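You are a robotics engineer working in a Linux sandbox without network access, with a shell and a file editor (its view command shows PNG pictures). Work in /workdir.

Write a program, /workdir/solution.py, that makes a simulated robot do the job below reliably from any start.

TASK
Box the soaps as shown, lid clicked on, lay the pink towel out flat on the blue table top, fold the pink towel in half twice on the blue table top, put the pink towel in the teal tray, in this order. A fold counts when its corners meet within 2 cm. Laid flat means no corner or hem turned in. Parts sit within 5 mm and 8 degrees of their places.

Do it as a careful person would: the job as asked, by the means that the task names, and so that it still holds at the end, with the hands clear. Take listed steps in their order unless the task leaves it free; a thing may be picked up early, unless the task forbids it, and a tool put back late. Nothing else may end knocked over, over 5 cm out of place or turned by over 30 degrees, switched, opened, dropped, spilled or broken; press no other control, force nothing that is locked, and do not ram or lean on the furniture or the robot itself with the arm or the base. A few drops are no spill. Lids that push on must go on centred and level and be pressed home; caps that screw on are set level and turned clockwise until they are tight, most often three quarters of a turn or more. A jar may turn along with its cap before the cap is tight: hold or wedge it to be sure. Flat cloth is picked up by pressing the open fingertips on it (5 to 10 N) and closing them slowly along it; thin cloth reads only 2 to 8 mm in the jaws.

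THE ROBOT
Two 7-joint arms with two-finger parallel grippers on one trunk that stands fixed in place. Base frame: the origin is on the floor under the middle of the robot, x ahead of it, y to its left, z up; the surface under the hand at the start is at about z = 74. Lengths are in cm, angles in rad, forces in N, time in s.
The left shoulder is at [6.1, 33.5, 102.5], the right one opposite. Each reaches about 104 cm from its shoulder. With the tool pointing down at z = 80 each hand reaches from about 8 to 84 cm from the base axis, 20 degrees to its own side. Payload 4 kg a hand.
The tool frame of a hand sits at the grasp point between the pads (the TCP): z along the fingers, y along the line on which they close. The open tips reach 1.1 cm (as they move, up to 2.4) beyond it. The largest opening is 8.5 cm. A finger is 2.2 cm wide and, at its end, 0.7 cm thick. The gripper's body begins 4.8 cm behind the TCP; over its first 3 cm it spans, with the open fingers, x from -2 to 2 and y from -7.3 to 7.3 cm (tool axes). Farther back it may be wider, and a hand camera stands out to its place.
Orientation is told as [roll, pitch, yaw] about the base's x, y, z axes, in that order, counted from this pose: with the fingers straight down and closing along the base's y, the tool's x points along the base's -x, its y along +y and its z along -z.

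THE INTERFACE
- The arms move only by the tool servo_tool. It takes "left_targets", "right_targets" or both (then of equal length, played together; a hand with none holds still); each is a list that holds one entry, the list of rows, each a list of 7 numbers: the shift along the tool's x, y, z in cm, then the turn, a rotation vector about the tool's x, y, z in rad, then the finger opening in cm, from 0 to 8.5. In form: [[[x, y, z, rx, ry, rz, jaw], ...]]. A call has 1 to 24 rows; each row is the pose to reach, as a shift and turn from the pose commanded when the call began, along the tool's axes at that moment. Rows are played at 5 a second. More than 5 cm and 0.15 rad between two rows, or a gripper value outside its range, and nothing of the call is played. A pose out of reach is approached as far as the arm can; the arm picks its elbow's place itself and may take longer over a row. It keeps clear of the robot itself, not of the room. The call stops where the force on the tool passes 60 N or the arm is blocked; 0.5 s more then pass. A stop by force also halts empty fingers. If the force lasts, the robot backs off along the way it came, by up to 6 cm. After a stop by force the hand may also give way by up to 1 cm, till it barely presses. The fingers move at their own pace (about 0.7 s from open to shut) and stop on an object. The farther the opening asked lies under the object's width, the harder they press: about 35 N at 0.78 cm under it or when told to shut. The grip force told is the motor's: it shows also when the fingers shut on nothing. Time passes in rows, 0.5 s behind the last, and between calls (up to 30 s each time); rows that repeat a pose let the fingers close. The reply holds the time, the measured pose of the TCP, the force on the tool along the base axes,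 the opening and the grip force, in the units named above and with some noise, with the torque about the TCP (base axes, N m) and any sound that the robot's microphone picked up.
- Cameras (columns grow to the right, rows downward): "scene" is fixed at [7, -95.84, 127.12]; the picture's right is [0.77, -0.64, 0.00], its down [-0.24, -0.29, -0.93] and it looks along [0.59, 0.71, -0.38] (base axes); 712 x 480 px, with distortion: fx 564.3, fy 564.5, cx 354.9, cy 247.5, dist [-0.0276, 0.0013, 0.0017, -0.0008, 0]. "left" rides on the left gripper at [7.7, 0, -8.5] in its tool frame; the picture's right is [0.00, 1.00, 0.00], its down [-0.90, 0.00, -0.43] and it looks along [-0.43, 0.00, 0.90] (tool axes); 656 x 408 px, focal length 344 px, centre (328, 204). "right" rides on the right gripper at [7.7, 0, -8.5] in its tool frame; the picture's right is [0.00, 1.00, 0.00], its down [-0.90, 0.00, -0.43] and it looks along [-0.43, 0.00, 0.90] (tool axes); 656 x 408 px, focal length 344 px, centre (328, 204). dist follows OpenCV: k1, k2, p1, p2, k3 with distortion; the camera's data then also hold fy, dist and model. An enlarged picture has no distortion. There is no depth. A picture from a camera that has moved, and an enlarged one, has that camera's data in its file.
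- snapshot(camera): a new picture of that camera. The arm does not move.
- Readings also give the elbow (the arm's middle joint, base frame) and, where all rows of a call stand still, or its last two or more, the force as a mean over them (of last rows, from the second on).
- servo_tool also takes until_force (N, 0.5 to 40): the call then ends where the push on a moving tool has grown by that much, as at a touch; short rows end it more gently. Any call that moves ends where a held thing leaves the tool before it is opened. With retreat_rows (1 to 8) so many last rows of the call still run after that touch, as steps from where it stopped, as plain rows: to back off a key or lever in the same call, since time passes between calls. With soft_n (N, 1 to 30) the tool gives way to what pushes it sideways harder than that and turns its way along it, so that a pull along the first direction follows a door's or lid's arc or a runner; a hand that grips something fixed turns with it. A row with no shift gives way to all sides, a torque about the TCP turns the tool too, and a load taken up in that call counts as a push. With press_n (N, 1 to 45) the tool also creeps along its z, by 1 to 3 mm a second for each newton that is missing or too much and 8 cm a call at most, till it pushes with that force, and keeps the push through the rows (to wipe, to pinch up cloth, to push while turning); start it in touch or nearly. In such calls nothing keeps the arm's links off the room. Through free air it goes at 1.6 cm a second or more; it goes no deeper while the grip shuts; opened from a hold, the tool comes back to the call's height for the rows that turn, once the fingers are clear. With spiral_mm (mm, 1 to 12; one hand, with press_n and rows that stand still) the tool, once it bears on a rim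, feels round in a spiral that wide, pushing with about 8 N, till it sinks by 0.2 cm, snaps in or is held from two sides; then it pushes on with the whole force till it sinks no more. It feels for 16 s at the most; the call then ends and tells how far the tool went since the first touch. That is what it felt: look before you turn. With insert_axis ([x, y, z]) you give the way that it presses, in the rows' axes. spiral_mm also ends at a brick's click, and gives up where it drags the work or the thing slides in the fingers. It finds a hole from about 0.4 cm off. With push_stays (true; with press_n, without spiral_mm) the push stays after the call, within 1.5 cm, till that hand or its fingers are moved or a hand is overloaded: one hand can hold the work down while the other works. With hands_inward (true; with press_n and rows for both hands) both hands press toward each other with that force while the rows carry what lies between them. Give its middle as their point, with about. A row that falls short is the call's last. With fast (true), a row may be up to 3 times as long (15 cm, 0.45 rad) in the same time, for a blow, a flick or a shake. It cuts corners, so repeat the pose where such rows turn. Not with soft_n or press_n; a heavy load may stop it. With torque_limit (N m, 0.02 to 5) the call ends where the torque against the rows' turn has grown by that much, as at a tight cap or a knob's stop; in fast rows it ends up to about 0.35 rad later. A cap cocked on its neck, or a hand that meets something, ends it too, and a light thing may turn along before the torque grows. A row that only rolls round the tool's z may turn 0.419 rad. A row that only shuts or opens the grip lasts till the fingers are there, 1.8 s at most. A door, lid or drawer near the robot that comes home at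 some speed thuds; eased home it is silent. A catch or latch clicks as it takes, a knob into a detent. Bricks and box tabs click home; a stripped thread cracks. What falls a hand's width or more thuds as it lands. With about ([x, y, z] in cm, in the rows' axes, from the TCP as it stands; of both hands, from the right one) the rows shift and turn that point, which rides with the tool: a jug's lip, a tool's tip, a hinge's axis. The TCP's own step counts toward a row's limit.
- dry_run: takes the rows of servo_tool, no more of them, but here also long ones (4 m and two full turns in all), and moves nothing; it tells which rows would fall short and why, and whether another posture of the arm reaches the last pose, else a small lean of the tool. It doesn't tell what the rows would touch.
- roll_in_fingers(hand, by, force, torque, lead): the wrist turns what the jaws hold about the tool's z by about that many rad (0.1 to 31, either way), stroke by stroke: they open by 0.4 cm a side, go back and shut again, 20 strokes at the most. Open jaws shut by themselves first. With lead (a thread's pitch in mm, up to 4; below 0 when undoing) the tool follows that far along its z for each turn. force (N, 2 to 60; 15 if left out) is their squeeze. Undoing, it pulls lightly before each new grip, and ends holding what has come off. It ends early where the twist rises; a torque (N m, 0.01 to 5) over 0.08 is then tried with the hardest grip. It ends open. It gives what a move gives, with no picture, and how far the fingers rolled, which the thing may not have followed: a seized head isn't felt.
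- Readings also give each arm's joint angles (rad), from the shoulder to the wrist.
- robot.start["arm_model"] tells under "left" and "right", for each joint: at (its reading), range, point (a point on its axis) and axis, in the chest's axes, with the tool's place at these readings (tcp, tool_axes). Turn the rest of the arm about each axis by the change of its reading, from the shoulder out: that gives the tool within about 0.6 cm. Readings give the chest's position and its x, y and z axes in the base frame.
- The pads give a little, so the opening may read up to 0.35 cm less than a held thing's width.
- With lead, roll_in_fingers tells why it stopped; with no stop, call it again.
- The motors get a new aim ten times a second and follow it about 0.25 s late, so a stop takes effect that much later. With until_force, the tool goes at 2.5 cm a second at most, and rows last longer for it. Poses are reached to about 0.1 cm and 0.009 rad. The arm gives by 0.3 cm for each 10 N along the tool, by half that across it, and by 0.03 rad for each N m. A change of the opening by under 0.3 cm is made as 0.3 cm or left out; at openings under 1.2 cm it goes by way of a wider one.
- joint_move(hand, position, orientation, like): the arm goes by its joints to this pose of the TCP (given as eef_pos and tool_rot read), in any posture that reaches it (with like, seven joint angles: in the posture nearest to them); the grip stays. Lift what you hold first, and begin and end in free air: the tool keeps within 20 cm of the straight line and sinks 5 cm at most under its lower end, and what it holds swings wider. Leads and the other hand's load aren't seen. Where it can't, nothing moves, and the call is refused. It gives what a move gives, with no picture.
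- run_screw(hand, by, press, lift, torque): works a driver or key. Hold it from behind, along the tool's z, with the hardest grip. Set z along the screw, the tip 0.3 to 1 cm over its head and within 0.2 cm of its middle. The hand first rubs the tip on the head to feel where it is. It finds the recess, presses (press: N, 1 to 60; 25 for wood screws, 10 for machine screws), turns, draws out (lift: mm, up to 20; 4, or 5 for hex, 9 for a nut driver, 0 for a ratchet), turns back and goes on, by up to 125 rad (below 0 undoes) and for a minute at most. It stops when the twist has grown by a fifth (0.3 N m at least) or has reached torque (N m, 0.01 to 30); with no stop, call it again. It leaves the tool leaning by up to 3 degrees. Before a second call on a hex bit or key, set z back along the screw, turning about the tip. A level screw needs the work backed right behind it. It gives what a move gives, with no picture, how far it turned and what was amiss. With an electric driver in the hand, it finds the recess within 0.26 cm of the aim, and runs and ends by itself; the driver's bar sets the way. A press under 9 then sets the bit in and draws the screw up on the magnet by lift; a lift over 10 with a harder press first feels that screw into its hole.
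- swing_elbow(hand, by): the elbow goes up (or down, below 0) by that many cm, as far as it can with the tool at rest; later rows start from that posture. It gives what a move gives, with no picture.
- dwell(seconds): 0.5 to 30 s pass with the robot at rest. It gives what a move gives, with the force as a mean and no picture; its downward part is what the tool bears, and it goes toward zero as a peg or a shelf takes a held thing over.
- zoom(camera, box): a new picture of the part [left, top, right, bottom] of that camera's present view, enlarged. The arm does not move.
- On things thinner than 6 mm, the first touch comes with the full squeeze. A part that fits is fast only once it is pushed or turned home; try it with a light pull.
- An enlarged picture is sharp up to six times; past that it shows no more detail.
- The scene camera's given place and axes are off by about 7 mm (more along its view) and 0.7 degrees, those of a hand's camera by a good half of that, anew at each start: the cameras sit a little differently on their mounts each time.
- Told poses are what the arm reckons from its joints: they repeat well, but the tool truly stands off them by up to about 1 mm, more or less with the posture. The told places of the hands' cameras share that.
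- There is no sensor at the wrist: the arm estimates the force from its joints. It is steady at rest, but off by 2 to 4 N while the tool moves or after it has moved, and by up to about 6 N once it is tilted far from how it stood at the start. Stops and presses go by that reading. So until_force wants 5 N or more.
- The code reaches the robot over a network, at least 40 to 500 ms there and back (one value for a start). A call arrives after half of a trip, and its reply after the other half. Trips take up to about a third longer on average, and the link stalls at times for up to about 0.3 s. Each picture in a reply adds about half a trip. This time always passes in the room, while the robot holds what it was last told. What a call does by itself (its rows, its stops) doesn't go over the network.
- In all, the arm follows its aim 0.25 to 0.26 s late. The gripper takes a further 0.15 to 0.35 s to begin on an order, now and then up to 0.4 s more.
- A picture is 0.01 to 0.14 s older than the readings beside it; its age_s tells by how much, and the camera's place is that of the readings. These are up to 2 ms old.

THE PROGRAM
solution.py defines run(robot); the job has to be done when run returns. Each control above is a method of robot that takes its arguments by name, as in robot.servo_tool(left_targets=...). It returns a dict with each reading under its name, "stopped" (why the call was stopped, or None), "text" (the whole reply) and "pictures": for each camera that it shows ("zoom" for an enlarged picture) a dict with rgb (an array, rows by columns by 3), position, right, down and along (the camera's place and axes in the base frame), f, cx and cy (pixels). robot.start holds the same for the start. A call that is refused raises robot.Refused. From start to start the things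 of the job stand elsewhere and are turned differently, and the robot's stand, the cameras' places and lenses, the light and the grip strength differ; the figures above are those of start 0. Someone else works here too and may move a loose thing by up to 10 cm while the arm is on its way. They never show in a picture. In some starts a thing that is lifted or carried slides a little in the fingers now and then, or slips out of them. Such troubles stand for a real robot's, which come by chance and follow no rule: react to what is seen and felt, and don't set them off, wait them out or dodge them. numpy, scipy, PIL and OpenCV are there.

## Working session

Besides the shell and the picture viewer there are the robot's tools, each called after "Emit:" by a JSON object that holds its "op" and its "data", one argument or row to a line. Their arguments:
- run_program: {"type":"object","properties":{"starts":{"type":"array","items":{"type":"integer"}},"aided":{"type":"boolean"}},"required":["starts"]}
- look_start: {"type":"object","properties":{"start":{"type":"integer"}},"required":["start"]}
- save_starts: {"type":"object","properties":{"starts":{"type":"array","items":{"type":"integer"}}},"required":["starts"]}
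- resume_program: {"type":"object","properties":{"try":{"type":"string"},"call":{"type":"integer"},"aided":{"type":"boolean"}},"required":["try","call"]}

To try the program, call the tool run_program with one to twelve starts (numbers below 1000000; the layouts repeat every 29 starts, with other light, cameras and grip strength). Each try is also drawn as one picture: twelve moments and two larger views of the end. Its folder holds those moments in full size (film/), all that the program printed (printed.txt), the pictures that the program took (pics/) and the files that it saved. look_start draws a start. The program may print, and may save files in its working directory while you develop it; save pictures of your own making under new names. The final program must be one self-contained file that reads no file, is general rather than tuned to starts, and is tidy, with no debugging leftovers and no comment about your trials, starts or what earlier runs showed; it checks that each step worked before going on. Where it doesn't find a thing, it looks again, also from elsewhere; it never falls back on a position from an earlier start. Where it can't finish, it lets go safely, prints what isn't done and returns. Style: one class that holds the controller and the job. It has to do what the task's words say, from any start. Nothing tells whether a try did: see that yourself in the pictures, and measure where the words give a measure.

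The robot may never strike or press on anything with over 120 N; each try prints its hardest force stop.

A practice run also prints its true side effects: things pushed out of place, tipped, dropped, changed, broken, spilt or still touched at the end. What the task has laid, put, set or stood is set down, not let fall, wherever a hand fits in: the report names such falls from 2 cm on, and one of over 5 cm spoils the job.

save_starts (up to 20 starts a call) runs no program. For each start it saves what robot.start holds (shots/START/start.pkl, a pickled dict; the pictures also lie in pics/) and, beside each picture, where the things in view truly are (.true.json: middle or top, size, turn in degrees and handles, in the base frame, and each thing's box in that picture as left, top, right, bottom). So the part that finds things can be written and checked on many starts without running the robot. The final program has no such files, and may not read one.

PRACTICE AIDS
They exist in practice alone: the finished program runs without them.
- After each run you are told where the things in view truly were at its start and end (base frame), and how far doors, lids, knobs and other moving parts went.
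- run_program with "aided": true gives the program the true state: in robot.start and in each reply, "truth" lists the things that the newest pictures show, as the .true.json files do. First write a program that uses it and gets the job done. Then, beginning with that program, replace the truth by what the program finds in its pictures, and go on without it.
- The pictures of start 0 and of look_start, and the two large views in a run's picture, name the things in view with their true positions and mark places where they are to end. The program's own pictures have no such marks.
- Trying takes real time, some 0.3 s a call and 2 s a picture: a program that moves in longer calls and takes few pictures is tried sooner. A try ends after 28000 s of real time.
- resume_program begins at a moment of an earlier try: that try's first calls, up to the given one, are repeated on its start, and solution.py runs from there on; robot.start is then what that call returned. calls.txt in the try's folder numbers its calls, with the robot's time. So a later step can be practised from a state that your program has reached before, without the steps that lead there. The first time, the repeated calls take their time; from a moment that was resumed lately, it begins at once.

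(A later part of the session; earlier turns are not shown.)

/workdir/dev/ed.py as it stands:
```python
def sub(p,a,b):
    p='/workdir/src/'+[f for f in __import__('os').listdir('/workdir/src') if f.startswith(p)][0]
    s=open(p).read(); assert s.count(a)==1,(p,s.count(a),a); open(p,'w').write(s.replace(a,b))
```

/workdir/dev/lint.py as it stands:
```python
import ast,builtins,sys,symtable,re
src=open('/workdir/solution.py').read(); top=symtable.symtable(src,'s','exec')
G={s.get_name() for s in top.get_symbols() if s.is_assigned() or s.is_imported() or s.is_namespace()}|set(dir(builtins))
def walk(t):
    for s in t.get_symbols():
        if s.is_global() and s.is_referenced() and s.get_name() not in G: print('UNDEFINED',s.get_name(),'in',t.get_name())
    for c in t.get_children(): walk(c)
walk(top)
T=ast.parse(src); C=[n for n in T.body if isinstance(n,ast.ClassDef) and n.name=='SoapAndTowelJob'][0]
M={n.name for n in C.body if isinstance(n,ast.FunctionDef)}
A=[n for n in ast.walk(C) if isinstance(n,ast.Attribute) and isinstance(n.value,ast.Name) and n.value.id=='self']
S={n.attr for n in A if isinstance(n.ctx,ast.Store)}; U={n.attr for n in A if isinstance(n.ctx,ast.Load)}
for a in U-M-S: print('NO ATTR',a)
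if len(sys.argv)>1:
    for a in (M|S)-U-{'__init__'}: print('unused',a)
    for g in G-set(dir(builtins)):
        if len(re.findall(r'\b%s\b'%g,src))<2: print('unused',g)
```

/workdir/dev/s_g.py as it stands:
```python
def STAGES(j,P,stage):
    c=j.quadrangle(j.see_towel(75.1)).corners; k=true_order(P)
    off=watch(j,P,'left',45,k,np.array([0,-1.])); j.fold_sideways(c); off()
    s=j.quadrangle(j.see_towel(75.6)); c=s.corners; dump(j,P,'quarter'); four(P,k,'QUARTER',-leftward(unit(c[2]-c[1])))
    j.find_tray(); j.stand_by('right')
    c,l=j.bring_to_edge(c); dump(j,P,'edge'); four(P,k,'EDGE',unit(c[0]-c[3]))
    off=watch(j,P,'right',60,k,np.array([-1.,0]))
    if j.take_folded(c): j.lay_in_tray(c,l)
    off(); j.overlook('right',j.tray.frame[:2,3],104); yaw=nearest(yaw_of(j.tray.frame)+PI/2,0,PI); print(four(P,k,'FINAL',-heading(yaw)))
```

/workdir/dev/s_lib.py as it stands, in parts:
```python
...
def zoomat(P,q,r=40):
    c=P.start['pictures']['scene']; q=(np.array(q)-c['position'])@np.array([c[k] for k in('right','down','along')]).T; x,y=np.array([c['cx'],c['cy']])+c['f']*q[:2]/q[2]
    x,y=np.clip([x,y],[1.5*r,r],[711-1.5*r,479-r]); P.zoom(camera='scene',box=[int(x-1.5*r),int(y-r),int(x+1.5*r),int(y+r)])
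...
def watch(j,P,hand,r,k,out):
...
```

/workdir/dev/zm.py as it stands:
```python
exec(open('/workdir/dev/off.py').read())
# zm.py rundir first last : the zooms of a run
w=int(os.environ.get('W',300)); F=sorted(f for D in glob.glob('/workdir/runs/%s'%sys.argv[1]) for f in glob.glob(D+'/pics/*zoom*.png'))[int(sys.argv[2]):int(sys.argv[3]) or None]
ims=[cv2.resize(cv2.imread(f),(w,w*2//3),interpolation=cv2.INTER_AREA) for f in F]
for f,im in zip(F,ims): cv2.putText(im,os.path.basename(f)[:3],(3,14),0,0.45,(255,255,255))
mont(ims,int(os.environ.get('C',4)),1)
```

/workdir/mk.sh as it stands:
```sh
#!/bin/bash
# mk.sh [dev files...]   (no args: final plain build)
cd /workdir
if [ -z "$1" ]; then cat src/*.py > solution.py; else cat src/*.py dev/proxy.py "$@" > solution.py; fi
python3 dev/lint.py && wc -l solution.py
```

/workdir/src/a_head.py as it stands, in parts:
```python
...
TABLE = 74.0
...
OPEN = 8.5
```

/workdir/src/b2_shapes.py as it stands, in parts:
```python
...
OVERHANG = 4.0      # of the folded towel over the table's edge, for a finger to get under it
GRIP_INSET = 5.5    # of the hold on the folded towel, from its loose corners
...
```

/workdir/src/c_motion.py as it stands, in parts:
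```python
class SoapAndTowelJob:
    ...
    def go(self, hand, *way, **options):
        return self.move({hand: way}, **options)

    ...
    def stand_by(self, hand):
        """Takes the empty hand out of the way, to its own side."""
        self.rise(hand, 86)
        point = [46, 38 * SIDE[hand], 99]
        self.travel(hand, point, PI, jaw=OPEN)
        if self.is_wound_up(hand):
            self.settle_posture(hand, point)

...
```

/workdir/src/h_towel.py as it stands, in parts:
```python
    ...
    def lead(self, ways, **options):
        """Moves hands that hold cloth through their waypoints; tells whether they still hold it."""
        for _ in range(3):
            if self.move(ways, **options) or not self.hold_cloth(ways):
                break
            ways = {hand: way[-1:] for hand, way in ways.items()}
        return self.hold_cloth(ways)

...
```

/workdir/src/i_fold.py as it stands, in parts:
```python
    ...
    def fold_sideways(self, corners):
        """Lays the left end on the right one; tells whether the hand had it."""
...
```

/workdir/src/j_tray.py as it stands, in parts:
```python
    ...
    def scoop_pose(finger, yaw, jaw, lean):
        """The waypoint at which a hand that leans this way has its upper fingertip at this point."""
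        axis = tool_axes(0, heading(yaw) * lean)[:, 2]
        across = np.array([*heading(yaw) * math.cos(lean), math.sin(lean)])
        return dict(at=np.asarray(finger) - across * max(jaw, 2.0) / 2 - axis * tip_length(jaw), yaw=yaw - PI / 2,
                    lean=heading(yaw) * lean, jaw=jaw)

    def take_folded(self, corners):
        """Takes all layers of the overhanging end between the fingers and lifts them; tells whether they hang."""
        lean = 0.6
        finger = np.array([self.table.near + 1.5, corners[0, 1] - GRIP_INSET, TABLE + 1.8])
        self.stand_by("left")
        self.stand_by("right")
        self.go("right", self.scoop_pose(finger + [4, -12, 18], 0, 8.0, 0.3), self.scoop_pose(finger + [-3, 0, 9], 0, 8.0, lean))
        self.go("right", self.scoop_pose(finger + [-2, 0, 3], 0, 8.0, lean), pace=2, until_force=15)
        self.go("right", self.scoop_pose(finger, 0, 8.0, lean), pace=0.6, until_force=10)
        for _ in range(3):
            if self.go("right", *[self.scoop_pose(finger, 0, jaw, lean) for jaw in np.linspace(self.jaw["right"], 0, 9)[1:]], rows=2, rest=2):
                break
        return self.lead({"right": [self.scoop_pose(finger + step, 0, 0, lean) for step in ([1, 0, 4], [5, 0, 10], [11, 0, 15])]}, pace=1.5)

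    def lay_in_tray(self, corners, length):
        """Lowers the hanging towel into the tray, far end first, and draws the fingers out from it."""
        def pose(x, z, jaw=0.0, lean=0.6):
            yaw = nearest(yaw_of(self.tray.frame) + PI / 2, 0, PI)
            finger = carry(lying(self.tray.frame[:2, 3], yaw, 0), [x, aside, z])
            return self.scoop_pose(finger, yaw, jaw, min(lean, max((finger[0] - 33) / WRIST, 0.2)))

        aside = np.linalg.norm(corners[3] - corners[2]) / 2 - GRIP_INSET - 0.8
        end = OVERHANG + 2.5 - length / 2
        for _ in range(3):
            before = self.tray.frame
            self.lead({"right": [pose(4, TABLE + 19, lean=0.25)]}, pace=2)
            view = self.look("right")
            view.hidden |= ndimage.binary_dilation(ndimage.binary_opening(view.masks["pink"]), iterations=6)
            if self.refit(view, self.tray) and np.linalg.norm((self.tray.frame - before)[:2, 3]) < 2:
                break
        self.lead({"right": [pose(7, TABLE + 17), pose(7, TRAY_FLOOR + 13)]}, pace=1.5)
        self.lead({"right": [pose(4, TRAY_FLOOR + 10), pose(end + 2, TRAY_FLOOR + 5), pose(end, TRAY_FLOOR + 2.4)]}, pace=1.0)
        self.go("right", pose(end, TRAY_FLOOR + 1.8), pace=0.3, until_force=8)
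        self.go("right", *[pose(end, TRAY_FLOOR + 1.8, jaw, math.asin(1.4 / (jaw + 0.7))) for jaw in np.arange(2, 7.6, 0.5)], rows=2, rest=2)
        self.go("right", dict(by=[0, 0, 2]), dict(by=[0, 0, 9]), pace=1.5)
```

Emit:
{"op": "resume_program", "data": {
  "try": "041_start5",
  "call": 180,
  "aided": true
}}

```text
start 5: the program ran to its end; ended at 399 s after 3 calls; force stops 0; side effects: none; picture: runs/042_start5/film.png
truly, at the start (base frame, cm): soap dish middle [69.2, 38.5, 75.1], turned -84.0 degrees; drain grid middle [53.7, 24.1, 75.4], turned -86.0 degrees; green soap middle [45.1, 32.1, 75.2], turned -138.0 degrees; green soap middle [63.8, 22.3, 75.2], turned -166.0 degrees; soap dish lid middle [81.0, 22.6, 75.4], turned 102.0 degrees; pink towel middle [58.2, -5.1, 76.1], its own corners [[67.8, -2.4, 74.3], [62.2, -14.2, 74.3], [61.4, -19.4, 74.5], [54.4, 6.9, 75.8]], 31% lying open; blue table top top [74.2, -3.0, 74.0], turned -90.0 degrees; towel tray top [67.6, -31.6, 74.4], turned -93.0 degrees
truly, at the end (base frame, cm): soap dish middle [69.5, 38.5, 75.1], turned -84.0 degrees; soap dish lid middle [69.5, 38.5, 76.6], turned 96.0 degrees; pink towel middle [48.5, 3.6, 74.6], its own corners [[41.3, 22.7, 74.3], [42.2, -14.5, 74.4], [42.3, -16.1, 74.9], [41.0, 21.4, 75.1]], 53% lying open; towel tray top [67.6, -31.6, 74.4], turned -93.0 degrees; teal tray middle [67.6, -31.6, 75.7], turned -93.0 degrees
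s']['scene']; q=(np.array(q)-c['position'])@np.array([c[k] for k in('right','down','along')]).T; x,y=np.array([c['cx'],c['cy']])+c['f']*q[:2]/q[2]
      ~~~~~~~~~~~~~~~~~~~^^^^^^^^^
KeyError: 'scene'
```

```bash
cd /workdir; python3 - <<'E'
p='/workdir/dev/s_lib.py'; s=open(p).read()
s=s.replace("    c=P.start['pictures']['scene']; q=","    if 'scene' not in P.start['pictures']: P.start['pictures']['scene']=P.snapshot(camera='scene')['pictures']['scene']\n    c=P.start['pictures']['scene']; q=")
open(p,'w').write(s)
E
./mk.sh dev/run_towel.py dev/s_lib.py dev/s_g.py
```

```text
1636 solution.py
```

Emit:
{"op": "resume_program", "data": {
  "try": "041_start5",
  "call": 180,
  "aided": true
}}

```text
start 5: the program ran to its end; ended at 527 s after 67 calls; force stops 0; side effects: none; picture: runs/043_start5/film.png
truly, at the start (base frame, cm): soap dish middle [69.2, 38.5, 75.1], turned -84.0 degrees; drain grid middle [53.7, 24.1, 75.4], turned -86.0 degrees; green soap middle [45.1, 32.1, 75.2], turned -138.0 degrees; green soap middle [63.8, 22.3, 75.2], turned -166.0 degrees; soap dish lid middle [81.0, 22.6, 75.4], turned 102.0 degrees; pink towel middle [58.2, -5.1, 76.1], its own corners [[67.8, -2.4, 74.3], [62.2, -14.2, 74.3], [61.4, -19.4, 74.5], [54.4, 6.9, 75.8]], 31% lying open; blue table top top [74.2, -3.0, 74.0], turned -90.0 degrees; towel tray top [67.6, -31.6, 74.4], turned -93.0 degrees
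truly, at the end (base frame, cm): soap dish middle [69.5, 38.5, 75.1], turned -84.0 degrees; soap dish lid middle [69.5, 38.5, 76.6], turned 96.0 degrees; pink towel middle [67.0, -31.1, 75.9], its own corners [[60.4, -24.7, 78.0], [60.0, -25.9, 74.7], [58.3, -24.8, 75.7], [58.5, -25.1, 77.0]], 24% lying open; blue table top top [74.2, -3.0, 74.0], turned -90.0 degrees; towel tray top [67.6, -31.6, 74.4], turned -93.0 degrees; teal tray middle [67.6, -31.6, 75.7], turned -93.0 degrees
2.1023796041628655
```

```bash
cd /workdir; grep "^  #.*gap\|^QUA\|^EDGE\|^FINAL\|Error" runs/043*/log.txt | sed 's/, /,/g' | cut -c1-170; W=280 C=5 python3 dev/zm.py '043*' 0 0
```

```text
  #5 [47.2,21.1,86.0] w6.08 F[-1.3,0.5,-0.4] gap 38.81 outer [-37.2,0.9] up-in [-35.9,1.2] low-in [1.6,-0.1] z [0.3,1.1,0.9,0.4]
  #7 [47.1,21.3,78.7] w6.05 F[-1.8,0.8,-0.6] gap 38.81 outer [-37.2,0.9] up-in [-35.9,1.2] low-in [1.6,-0.1] z [0.3,1.1,0.9,0.4]
  #9 [47.1,21.1,76.3] w6.12 F[-1.8,1.1,6.1] gap 38.81 outer [-37.2,0.8] up-in [-35.9,1.1] low-in [1.6,-0.1] z [0.3,1.2,0.9,0.4]
  #11 [47.1,21.1,76.2] w6.12 F[-1.8,0.4,7.5] gap 38.81 outer [-37.2,0.8] up-in [-35.9,1.1] low-in [1.6,-0.1] z [0.3,1.2,0.9,0.4]
  #13 [47.4,18.7,77.0] w0.72 F[-1.6,3.0,7.4] gap 37.31 outer [-35.9,-0.7] up-in [-33.8,0.3] low-in [1.4,0.0] z [1.1,4.1,0.9,0.4]
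  #15 [47.2,18.6,78.0] w0.68 F[-0.6,0.0,-1.1] gap 37.20 outer [-35.7,-0.4] up-in [-33.6,0.7] low-in [1.5,0.0] z [1.9,5.0,0.9,0.4]
  #17 [48.1,-7.9,78.9] w0.68 F[-0.5,0.1,0.4] gap 10.14 outer [-8.6,-1.8] up-in [-3.6,-2.2] low-in [1.4,-0.1] z [2.6,6.4,0.9,0.4]
  #19 [48.1,-8.0,78.1] w0.68 F[0.3,1.4,1.7] gap 10.12 outer [-8.5,-2.1] up-in [-2.8,-3.1] low-in [1.4,0.0] z [2.5,5.7,1.0,0.4]
  #21 [48.1,-8.0,78.0] w0.68 F[-0.9,1.7,3.8] gap 10.14 outer [-8.5,-2.2] up-in [-2.7,-3.3] low-in [1.4,0.0] z [2.5,5.6,1.0,0.4]
  #23 [48.2,-12.1,77.1] w8.53 F[-0.3,0.3,2.1] gap 1.75 outer [-0.2,-0.5] up-in [1.0,-0.8] low-in [1.5,-0.1] z [2.7,1.4,0.8,0.3]
  #25 [48.2,-12.0,86.0] w8.53 F[0.9,2.4,-2.3] gap 1.73 outer [-0.2,-0.4] up-in [1.0,-0.7] low-in [1.5,-0.1] z [2.7,1.4,0.8,0.3]
QUARTER gap 1.73 outer [-0.2,-0.4] up-in [1.0,-0.7] low-in [1.5,-0.0] z [2.7,1.4,0.8,0.3]
EDGE gap 1.30 outer [0.0,0.0] up-in [0.9,-0.4] low-in [1.3,0.0] z [2.0,0.1,-1.1,-0.9]
  #44 [33.8,-0.9,83.6] w8.24 F[4.0,-0.3,0.1] gap 1.30 outer [0.0,0.0] up-in [0.9,-0.4] low-in [1.3,0.0] z [2.0,0.1,-1.1,-0.9]
  #46 [34.8,-0.9,77.6] w8.24 F[4.8,0.1,0.7] gap 1.30 outer [0.0,0.0] up-in [0.9,-0.4] low-in [1.3,0.0] z [2.0,0.1,-1.1,-0.9]
  #48 [36.7,-0.9,74.6] w8.24 F[2.7,-0.5,2.2] gap 1.40 outer [-0.1,-0.1] up-in [0.9,-0.4] low-in [1.3,0.0] z [2.3,0.3,-0.8,-0.7]
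  #50 [38.7,-0.8,77.4] w1.19 F[4.4,-2.8,4.9] gap 3.04 outer [-2.4,1.7] up-in [-0.6,1.6] low-in [0.6,1.2] z [5.8,5.6,2.7,0.2]
  #52 [49.6,-0.9,92.0] w1.19 F[4.6,0.1,1.1] gap 3.38 outer [-2.8,1.9] up-in [-0.8,1.8] low-in [0.3,1.5] z [20.5,20.3,17.2,14.8]
  #56 [72.4,-30.6,88.8] w1.15 F[4.2,0.1,1.7] gap 3.36 outer [-2.9,1.7] up-in [-0.8,1.7] low-in [0.4,1.4] z [17.2,17.0,14.2,11.4]
  #58 [62.4,-30.1,78.3] w1.15 F[3.8,0.0,1.2] gap 3.61 outer [-2.7,1.0] up-in [-0.4,1.2] low-in [0.9,0.8] z [7.0,6.6,3.8,0.9]
  #60 [62.4,-30.0,77.8] w1.15 F[3.4,0.6,3.8] gap 3.80 outer [-2.9,0.6] up-in [-0.4,1.1] low-in [0.9,0.6] z [6.7,6.3,3.4,0.7]
  #63 [60.6,-30.0,76.9] w7.49 F[3.3,-2.0,1.3] gap 2.71 outer [-1.5,0.9] up-in [-0.2,0.7] low-in [1.2,0.7] z [5.4,5.5,4.4,0.7]
  #65 [60.6,-30.0,87.9] w7.49 F[3.2,-2.2,-0.1] gap 2.10 outer [-0.4,1.2] up-in [1.5,0.8] low-in [1.7,1.1] z [4.0,3.0,1.7,0.7]
FINAL gap 2.10 outer [-0.3,1.2] up-in [1.5,0.7] low-in [1.7,1.0] z [4.0,3.0,1.7,0.7]
```

View /workdir/tmp/m.png

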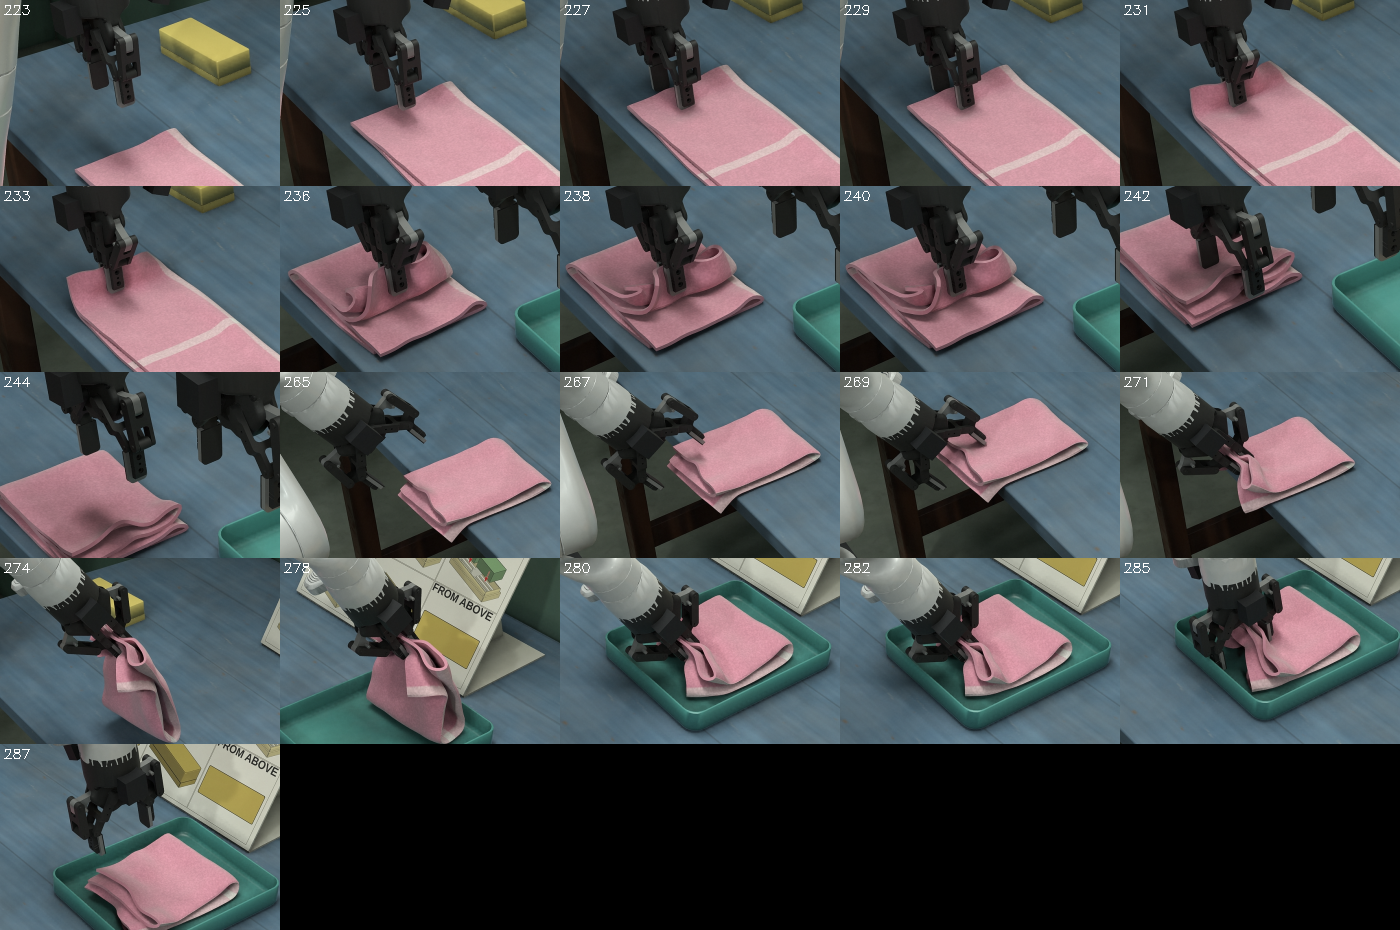

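```bash
cd /workdir
python3 - <<'E'
exec(open('/workdir/dev/ed.py').read())
p='/workdir/src/j_tray.py'; s=open(p).read()
a=s.index('    def take_folded'); b=s.index('    def lay_in_tray')
s=s[:a]+'''    def take_folded(self, corners):
        """Takes all layers of the overhanging end between the fingers and lifts them; tells whether they hang."""
        def pose(x, z, jaw, lean=0.9):
            return self.scoop_pose([self.table.near + x, corners[0, 1] - GRIP_INSET, TABLE + z], 0, jaw, lean)

        def beside_edge(jaw, z=3.0):
            return pose(max(jaw, 1.6) * math.cos(0.9) - 0.5, z, jaw)

        self.stand_by("left")
        self.stand_by("right")
        self.go("right", pose(8, 22, OPEN, 0.3), pose(2, 10, OPEN))
        self.go("right", pose(1, 3.2, OPEN), pace=2, until_force=15)
        self.go("right", beside_edge(OPEN), pace=0.6, until_force=10)
        # The lower finger rises along the table's edge, so that it lifts the drooping layers and does not tuck them.
        self.go("right", beside_edge(3.0), rows=14, rest=1)
        for _ in range(3):
            if self.go("right", beside_edge(1.6, 1.8), beside_edge(0, 1.8), rows=4, rest=2):
                break
        return self.lead({"right": [pose(1, 5, 0), pose(5, 11, 0, 0.7), pose(12, 16, 0, 0.5)]}, pace=1.5)

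'''+s[b:]
open(p,'w').write(s)
sub('j_','max(jaw, 2.0) / 2','max(jaw, 1.6) / 2')
sub('j_','end = OVERHANG + 2.5 - length / 2','end = OVERHANG + 1.7 - length / 2')
sub('j_','np.arange(2, 7.6, 0.5)','np.arange(2, 6.1, 0.5)')
E
python3 - <<'E'
p='/workdir/dev/s_g.py'; s=open(p).read()
s=s.replace("off=watch(j,P,'left',45,k,np.array([0,-1.])); j.fold_sideways(c); off()","j.fold_sideways(c)").replace("'right',60","'right',48")
open(p,'w').write(s)
E
./mk.sh dev/run_towel.py dev/s_lib.py dev/s_g.py
```

```text
1642 solution.py
```

Emit:
{"op": "resume_program", "data": {
  "try": "041_start5",
  "call": 180,
  "aided": true
}}

```text
start 5: the program ran to its end; ended at 530 s after 60 calls; force stops 0; side effects: none; picture: runs/044_start5/film.png
truly, at the start (base frame, cm): soap dish middle [69.2, 38.5, 75.1], turned -84.0 degrees; drain grid middle [53.7, 24.1, 75.4], turned -86.0 degrees; green soap middle [45.1, 32.1, 75.2], turned -138.0 degrees; green soap middle [63.8, 22.3, 75.2], turned -166.0 degrees; soap dish lid middle [81.0, 22.6, 75.4], turned 102.0 degrees; pink towel middle [58.2, -5.1, 76.1], its own corners [[67.8, -2.4, 74.3], [62.2, -14.2, 74.3], [61.4, -19.4, 74.5], [54.4, 6.9, 75.8]], 31% lying open; blue table top top [74.2, -3.0, 74.0], turned -90.0 degrees; towel tray top [67.6, -31.6, 74.4], turned -93.0 degrees
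truly, at the end (base frame, cm): soap dish middle [69.5, 38.5, 75.1], turned -84.0 degrees; soap dish lid middle [69.5, 38.5, 76.6], turned 96.0 degrees; pink towel middle [67.0, -30.3, 75.9], its own corners [[59.6, -24.3, 76.7], [58.9, -24.2, 74.7], [57.5, -24.4, 75.2], [58.0, -24.3, 75.8]], 24% lying open; blue table top top [74.2, -3.0, 74.0], turned -90.0 degrees; towel tray top [67.6, -31.6, 74.4], turned -93.0 degrees; teal tray middle [67.6, -31.6, 75.7], turned -93.0 degrees
2.1023796041628655
```

```bash
cd /workdir; grep "^  #.*gap\|^QUA\|^EDGE\|^FINAL\|Error\|^   ! " runs/044*/log.txt | sed 's/, /,/g' | cut -c1-170; W=300 C=4 python3 dev/zm.py '044*' 0 0
```

```text
QUARTER gap 2.08 outer [-0.3,-1.2] up-in [1.0,-0.7] low-in [1.4,0.0] z [2.5,1.4,0.8,0.3]
   ! #27 row 4 (left hand): the held thing left the tool; the comman
EDGE gap 1.34 outer [0.0,-0.6] up-in [1.0,-0.1] low-in [1.2,0.1] z [2.0,-0.1,-1.1,-1.1]
  #35 [37.7,-1.4,81.5] w8.53 F[4.5,-1.4,1.3] gap 1.34 outer [0.0,-0.6] up-in [1.0,-0.2] low-in [1.2,0.0] z [2.0,-0.1,-1.1,-1.1]
  #37 [36.7,-1.6,74.5] w8.53 F[4.0,-0.9,2.9] gap 1.34 outer [0.0,-0.6] up-in [1.0,-0.2] low-in [1.2,0.0] z [2.0,-0.1,-1.2,-1.1]
  #39 [40.5,-1.5,74.4] w8.53 F[2.4,-1.1,1.3] gap 1.43 outer [-0.1,-0.6] up-in [0.9,-0.2] low-in [1.2,0.0] z [2.1,0.1,-1.0,-1.0]
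  #41 [37.9,-1.5,77.3] w3.02 F[5.0,-0.8,0.3] gap 2.11 outer [-0.9,-0.4] up-in [0.7,-0.3] low-in [1.2,-0.2] z [3.8,3.2,2.8,1.6]
  #43 [37.4,-1.5,76.7] w1.01 F[6.5,1.2,5.3] gap 2.12 outer [-1.9,-0.6] up-in [-0.4,-0.2] low-in [0.1,0.1] z [5.0,4.8,4.4,1.6]
  #45 [49.5,-1.5,91.6] w0.97 F[3.3,0.1,-1.4] gap 2.83 outer [-2.4,-1.5] up-in [-0.5,-0.7] low-in [0.0,-0.4] z [19.8,20.3,20.1,18.0]
  #47 [70.1,-30.4,95.0] w0.97 F[4.3,-1.2,-1.6] gap 3.50 outer [-3.0,-1.8] up-in [-1.2,-0.8] low-in [-0.7,-0.4] z [22.7,23.7,23.6,21.5]
  #50 [72.5,-30.4,88.9] w0.97 F[4.6,-1.7,1.1] gap 2.61 outer [-2.2,-1.4] up-in [-0.3,-0.6] low-in [0.1,-0.3] z [17.3,17.6,17.3,15.1]
  #52 [61.8,-29.8,78.6] w0.97 F[6.5,-1.4,5.3] gap 3.01 outer [-2.9,-0.8] up-in [-1.3,-0.3] low-in [-0.8,-0.1] z [6.7,7.0,6.7,3.7]
  #54 [61.7,-29.8,78.1] w1.01 F[2.5,-0.6,11.1] gap 2.79 outer [-2.7,-0.7] up-in [-1.3,-0.2] low-in [-0.8,0.1] z [6.2,6.5,6.1,3.2]
  #56 [60.0,-29.7,77.0] w6.16 F[0.9,-1.1,5.9] gap 2.30 outer [-0.9,-0.2] up-in [0.7,-0.1] low-in [1.4,-0.3] z [2.9,1.8,1.2,0.7]
  #58 [60.1,-29.8,87.8] w6.12 F[2.3,-1.4,-0.4] gap 2.10 outer [-0.7,-0.1] up-in [0.9,-0.1] low-in [1.4,-0.2] z [2.7,1.8,1.2,0.7]
FINAL gap 2.10 outer [-0.7,-0.1] up-in [0.9,-0.1] low-in [1.4,-0.3] z [2.7,1.8,1.2,0.7]
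```

View /workdir/tmp/m.png

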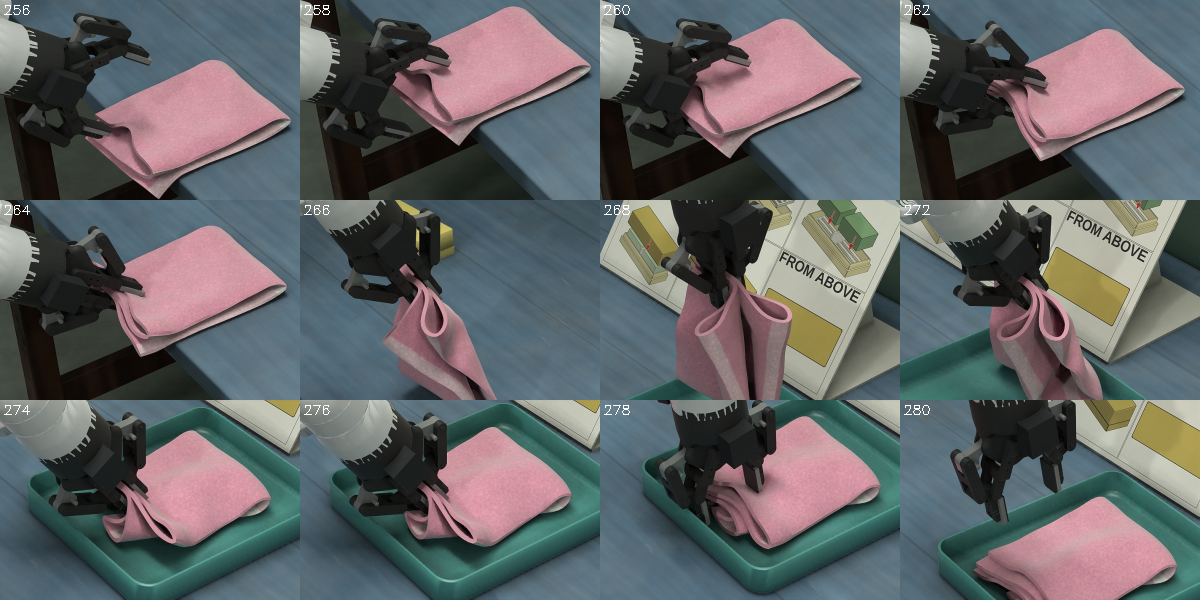

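```bash
cd /workdir && ls && wc -l src/*.py
```

```text
__pycache__
bak
dev
last.sh
lg.sh
mk.sh
pics
res.sh
runs
shots
solution.py
src
start0
tmp
tools_mont.py
v.sh
   27 src/a_head.py
   40 src/b1_geom.py
  106 src/b2_shapes.py
  194 src/c_motion.py
  213 src/d_vision.py
   86 src/e_survey.py
  374 src/f_soap.py
   94 src/g_towel_eye.py
  214 src/h_towel.py
   94 src/i_fold.py
   80 src/j_tray.py
 1522 total
```

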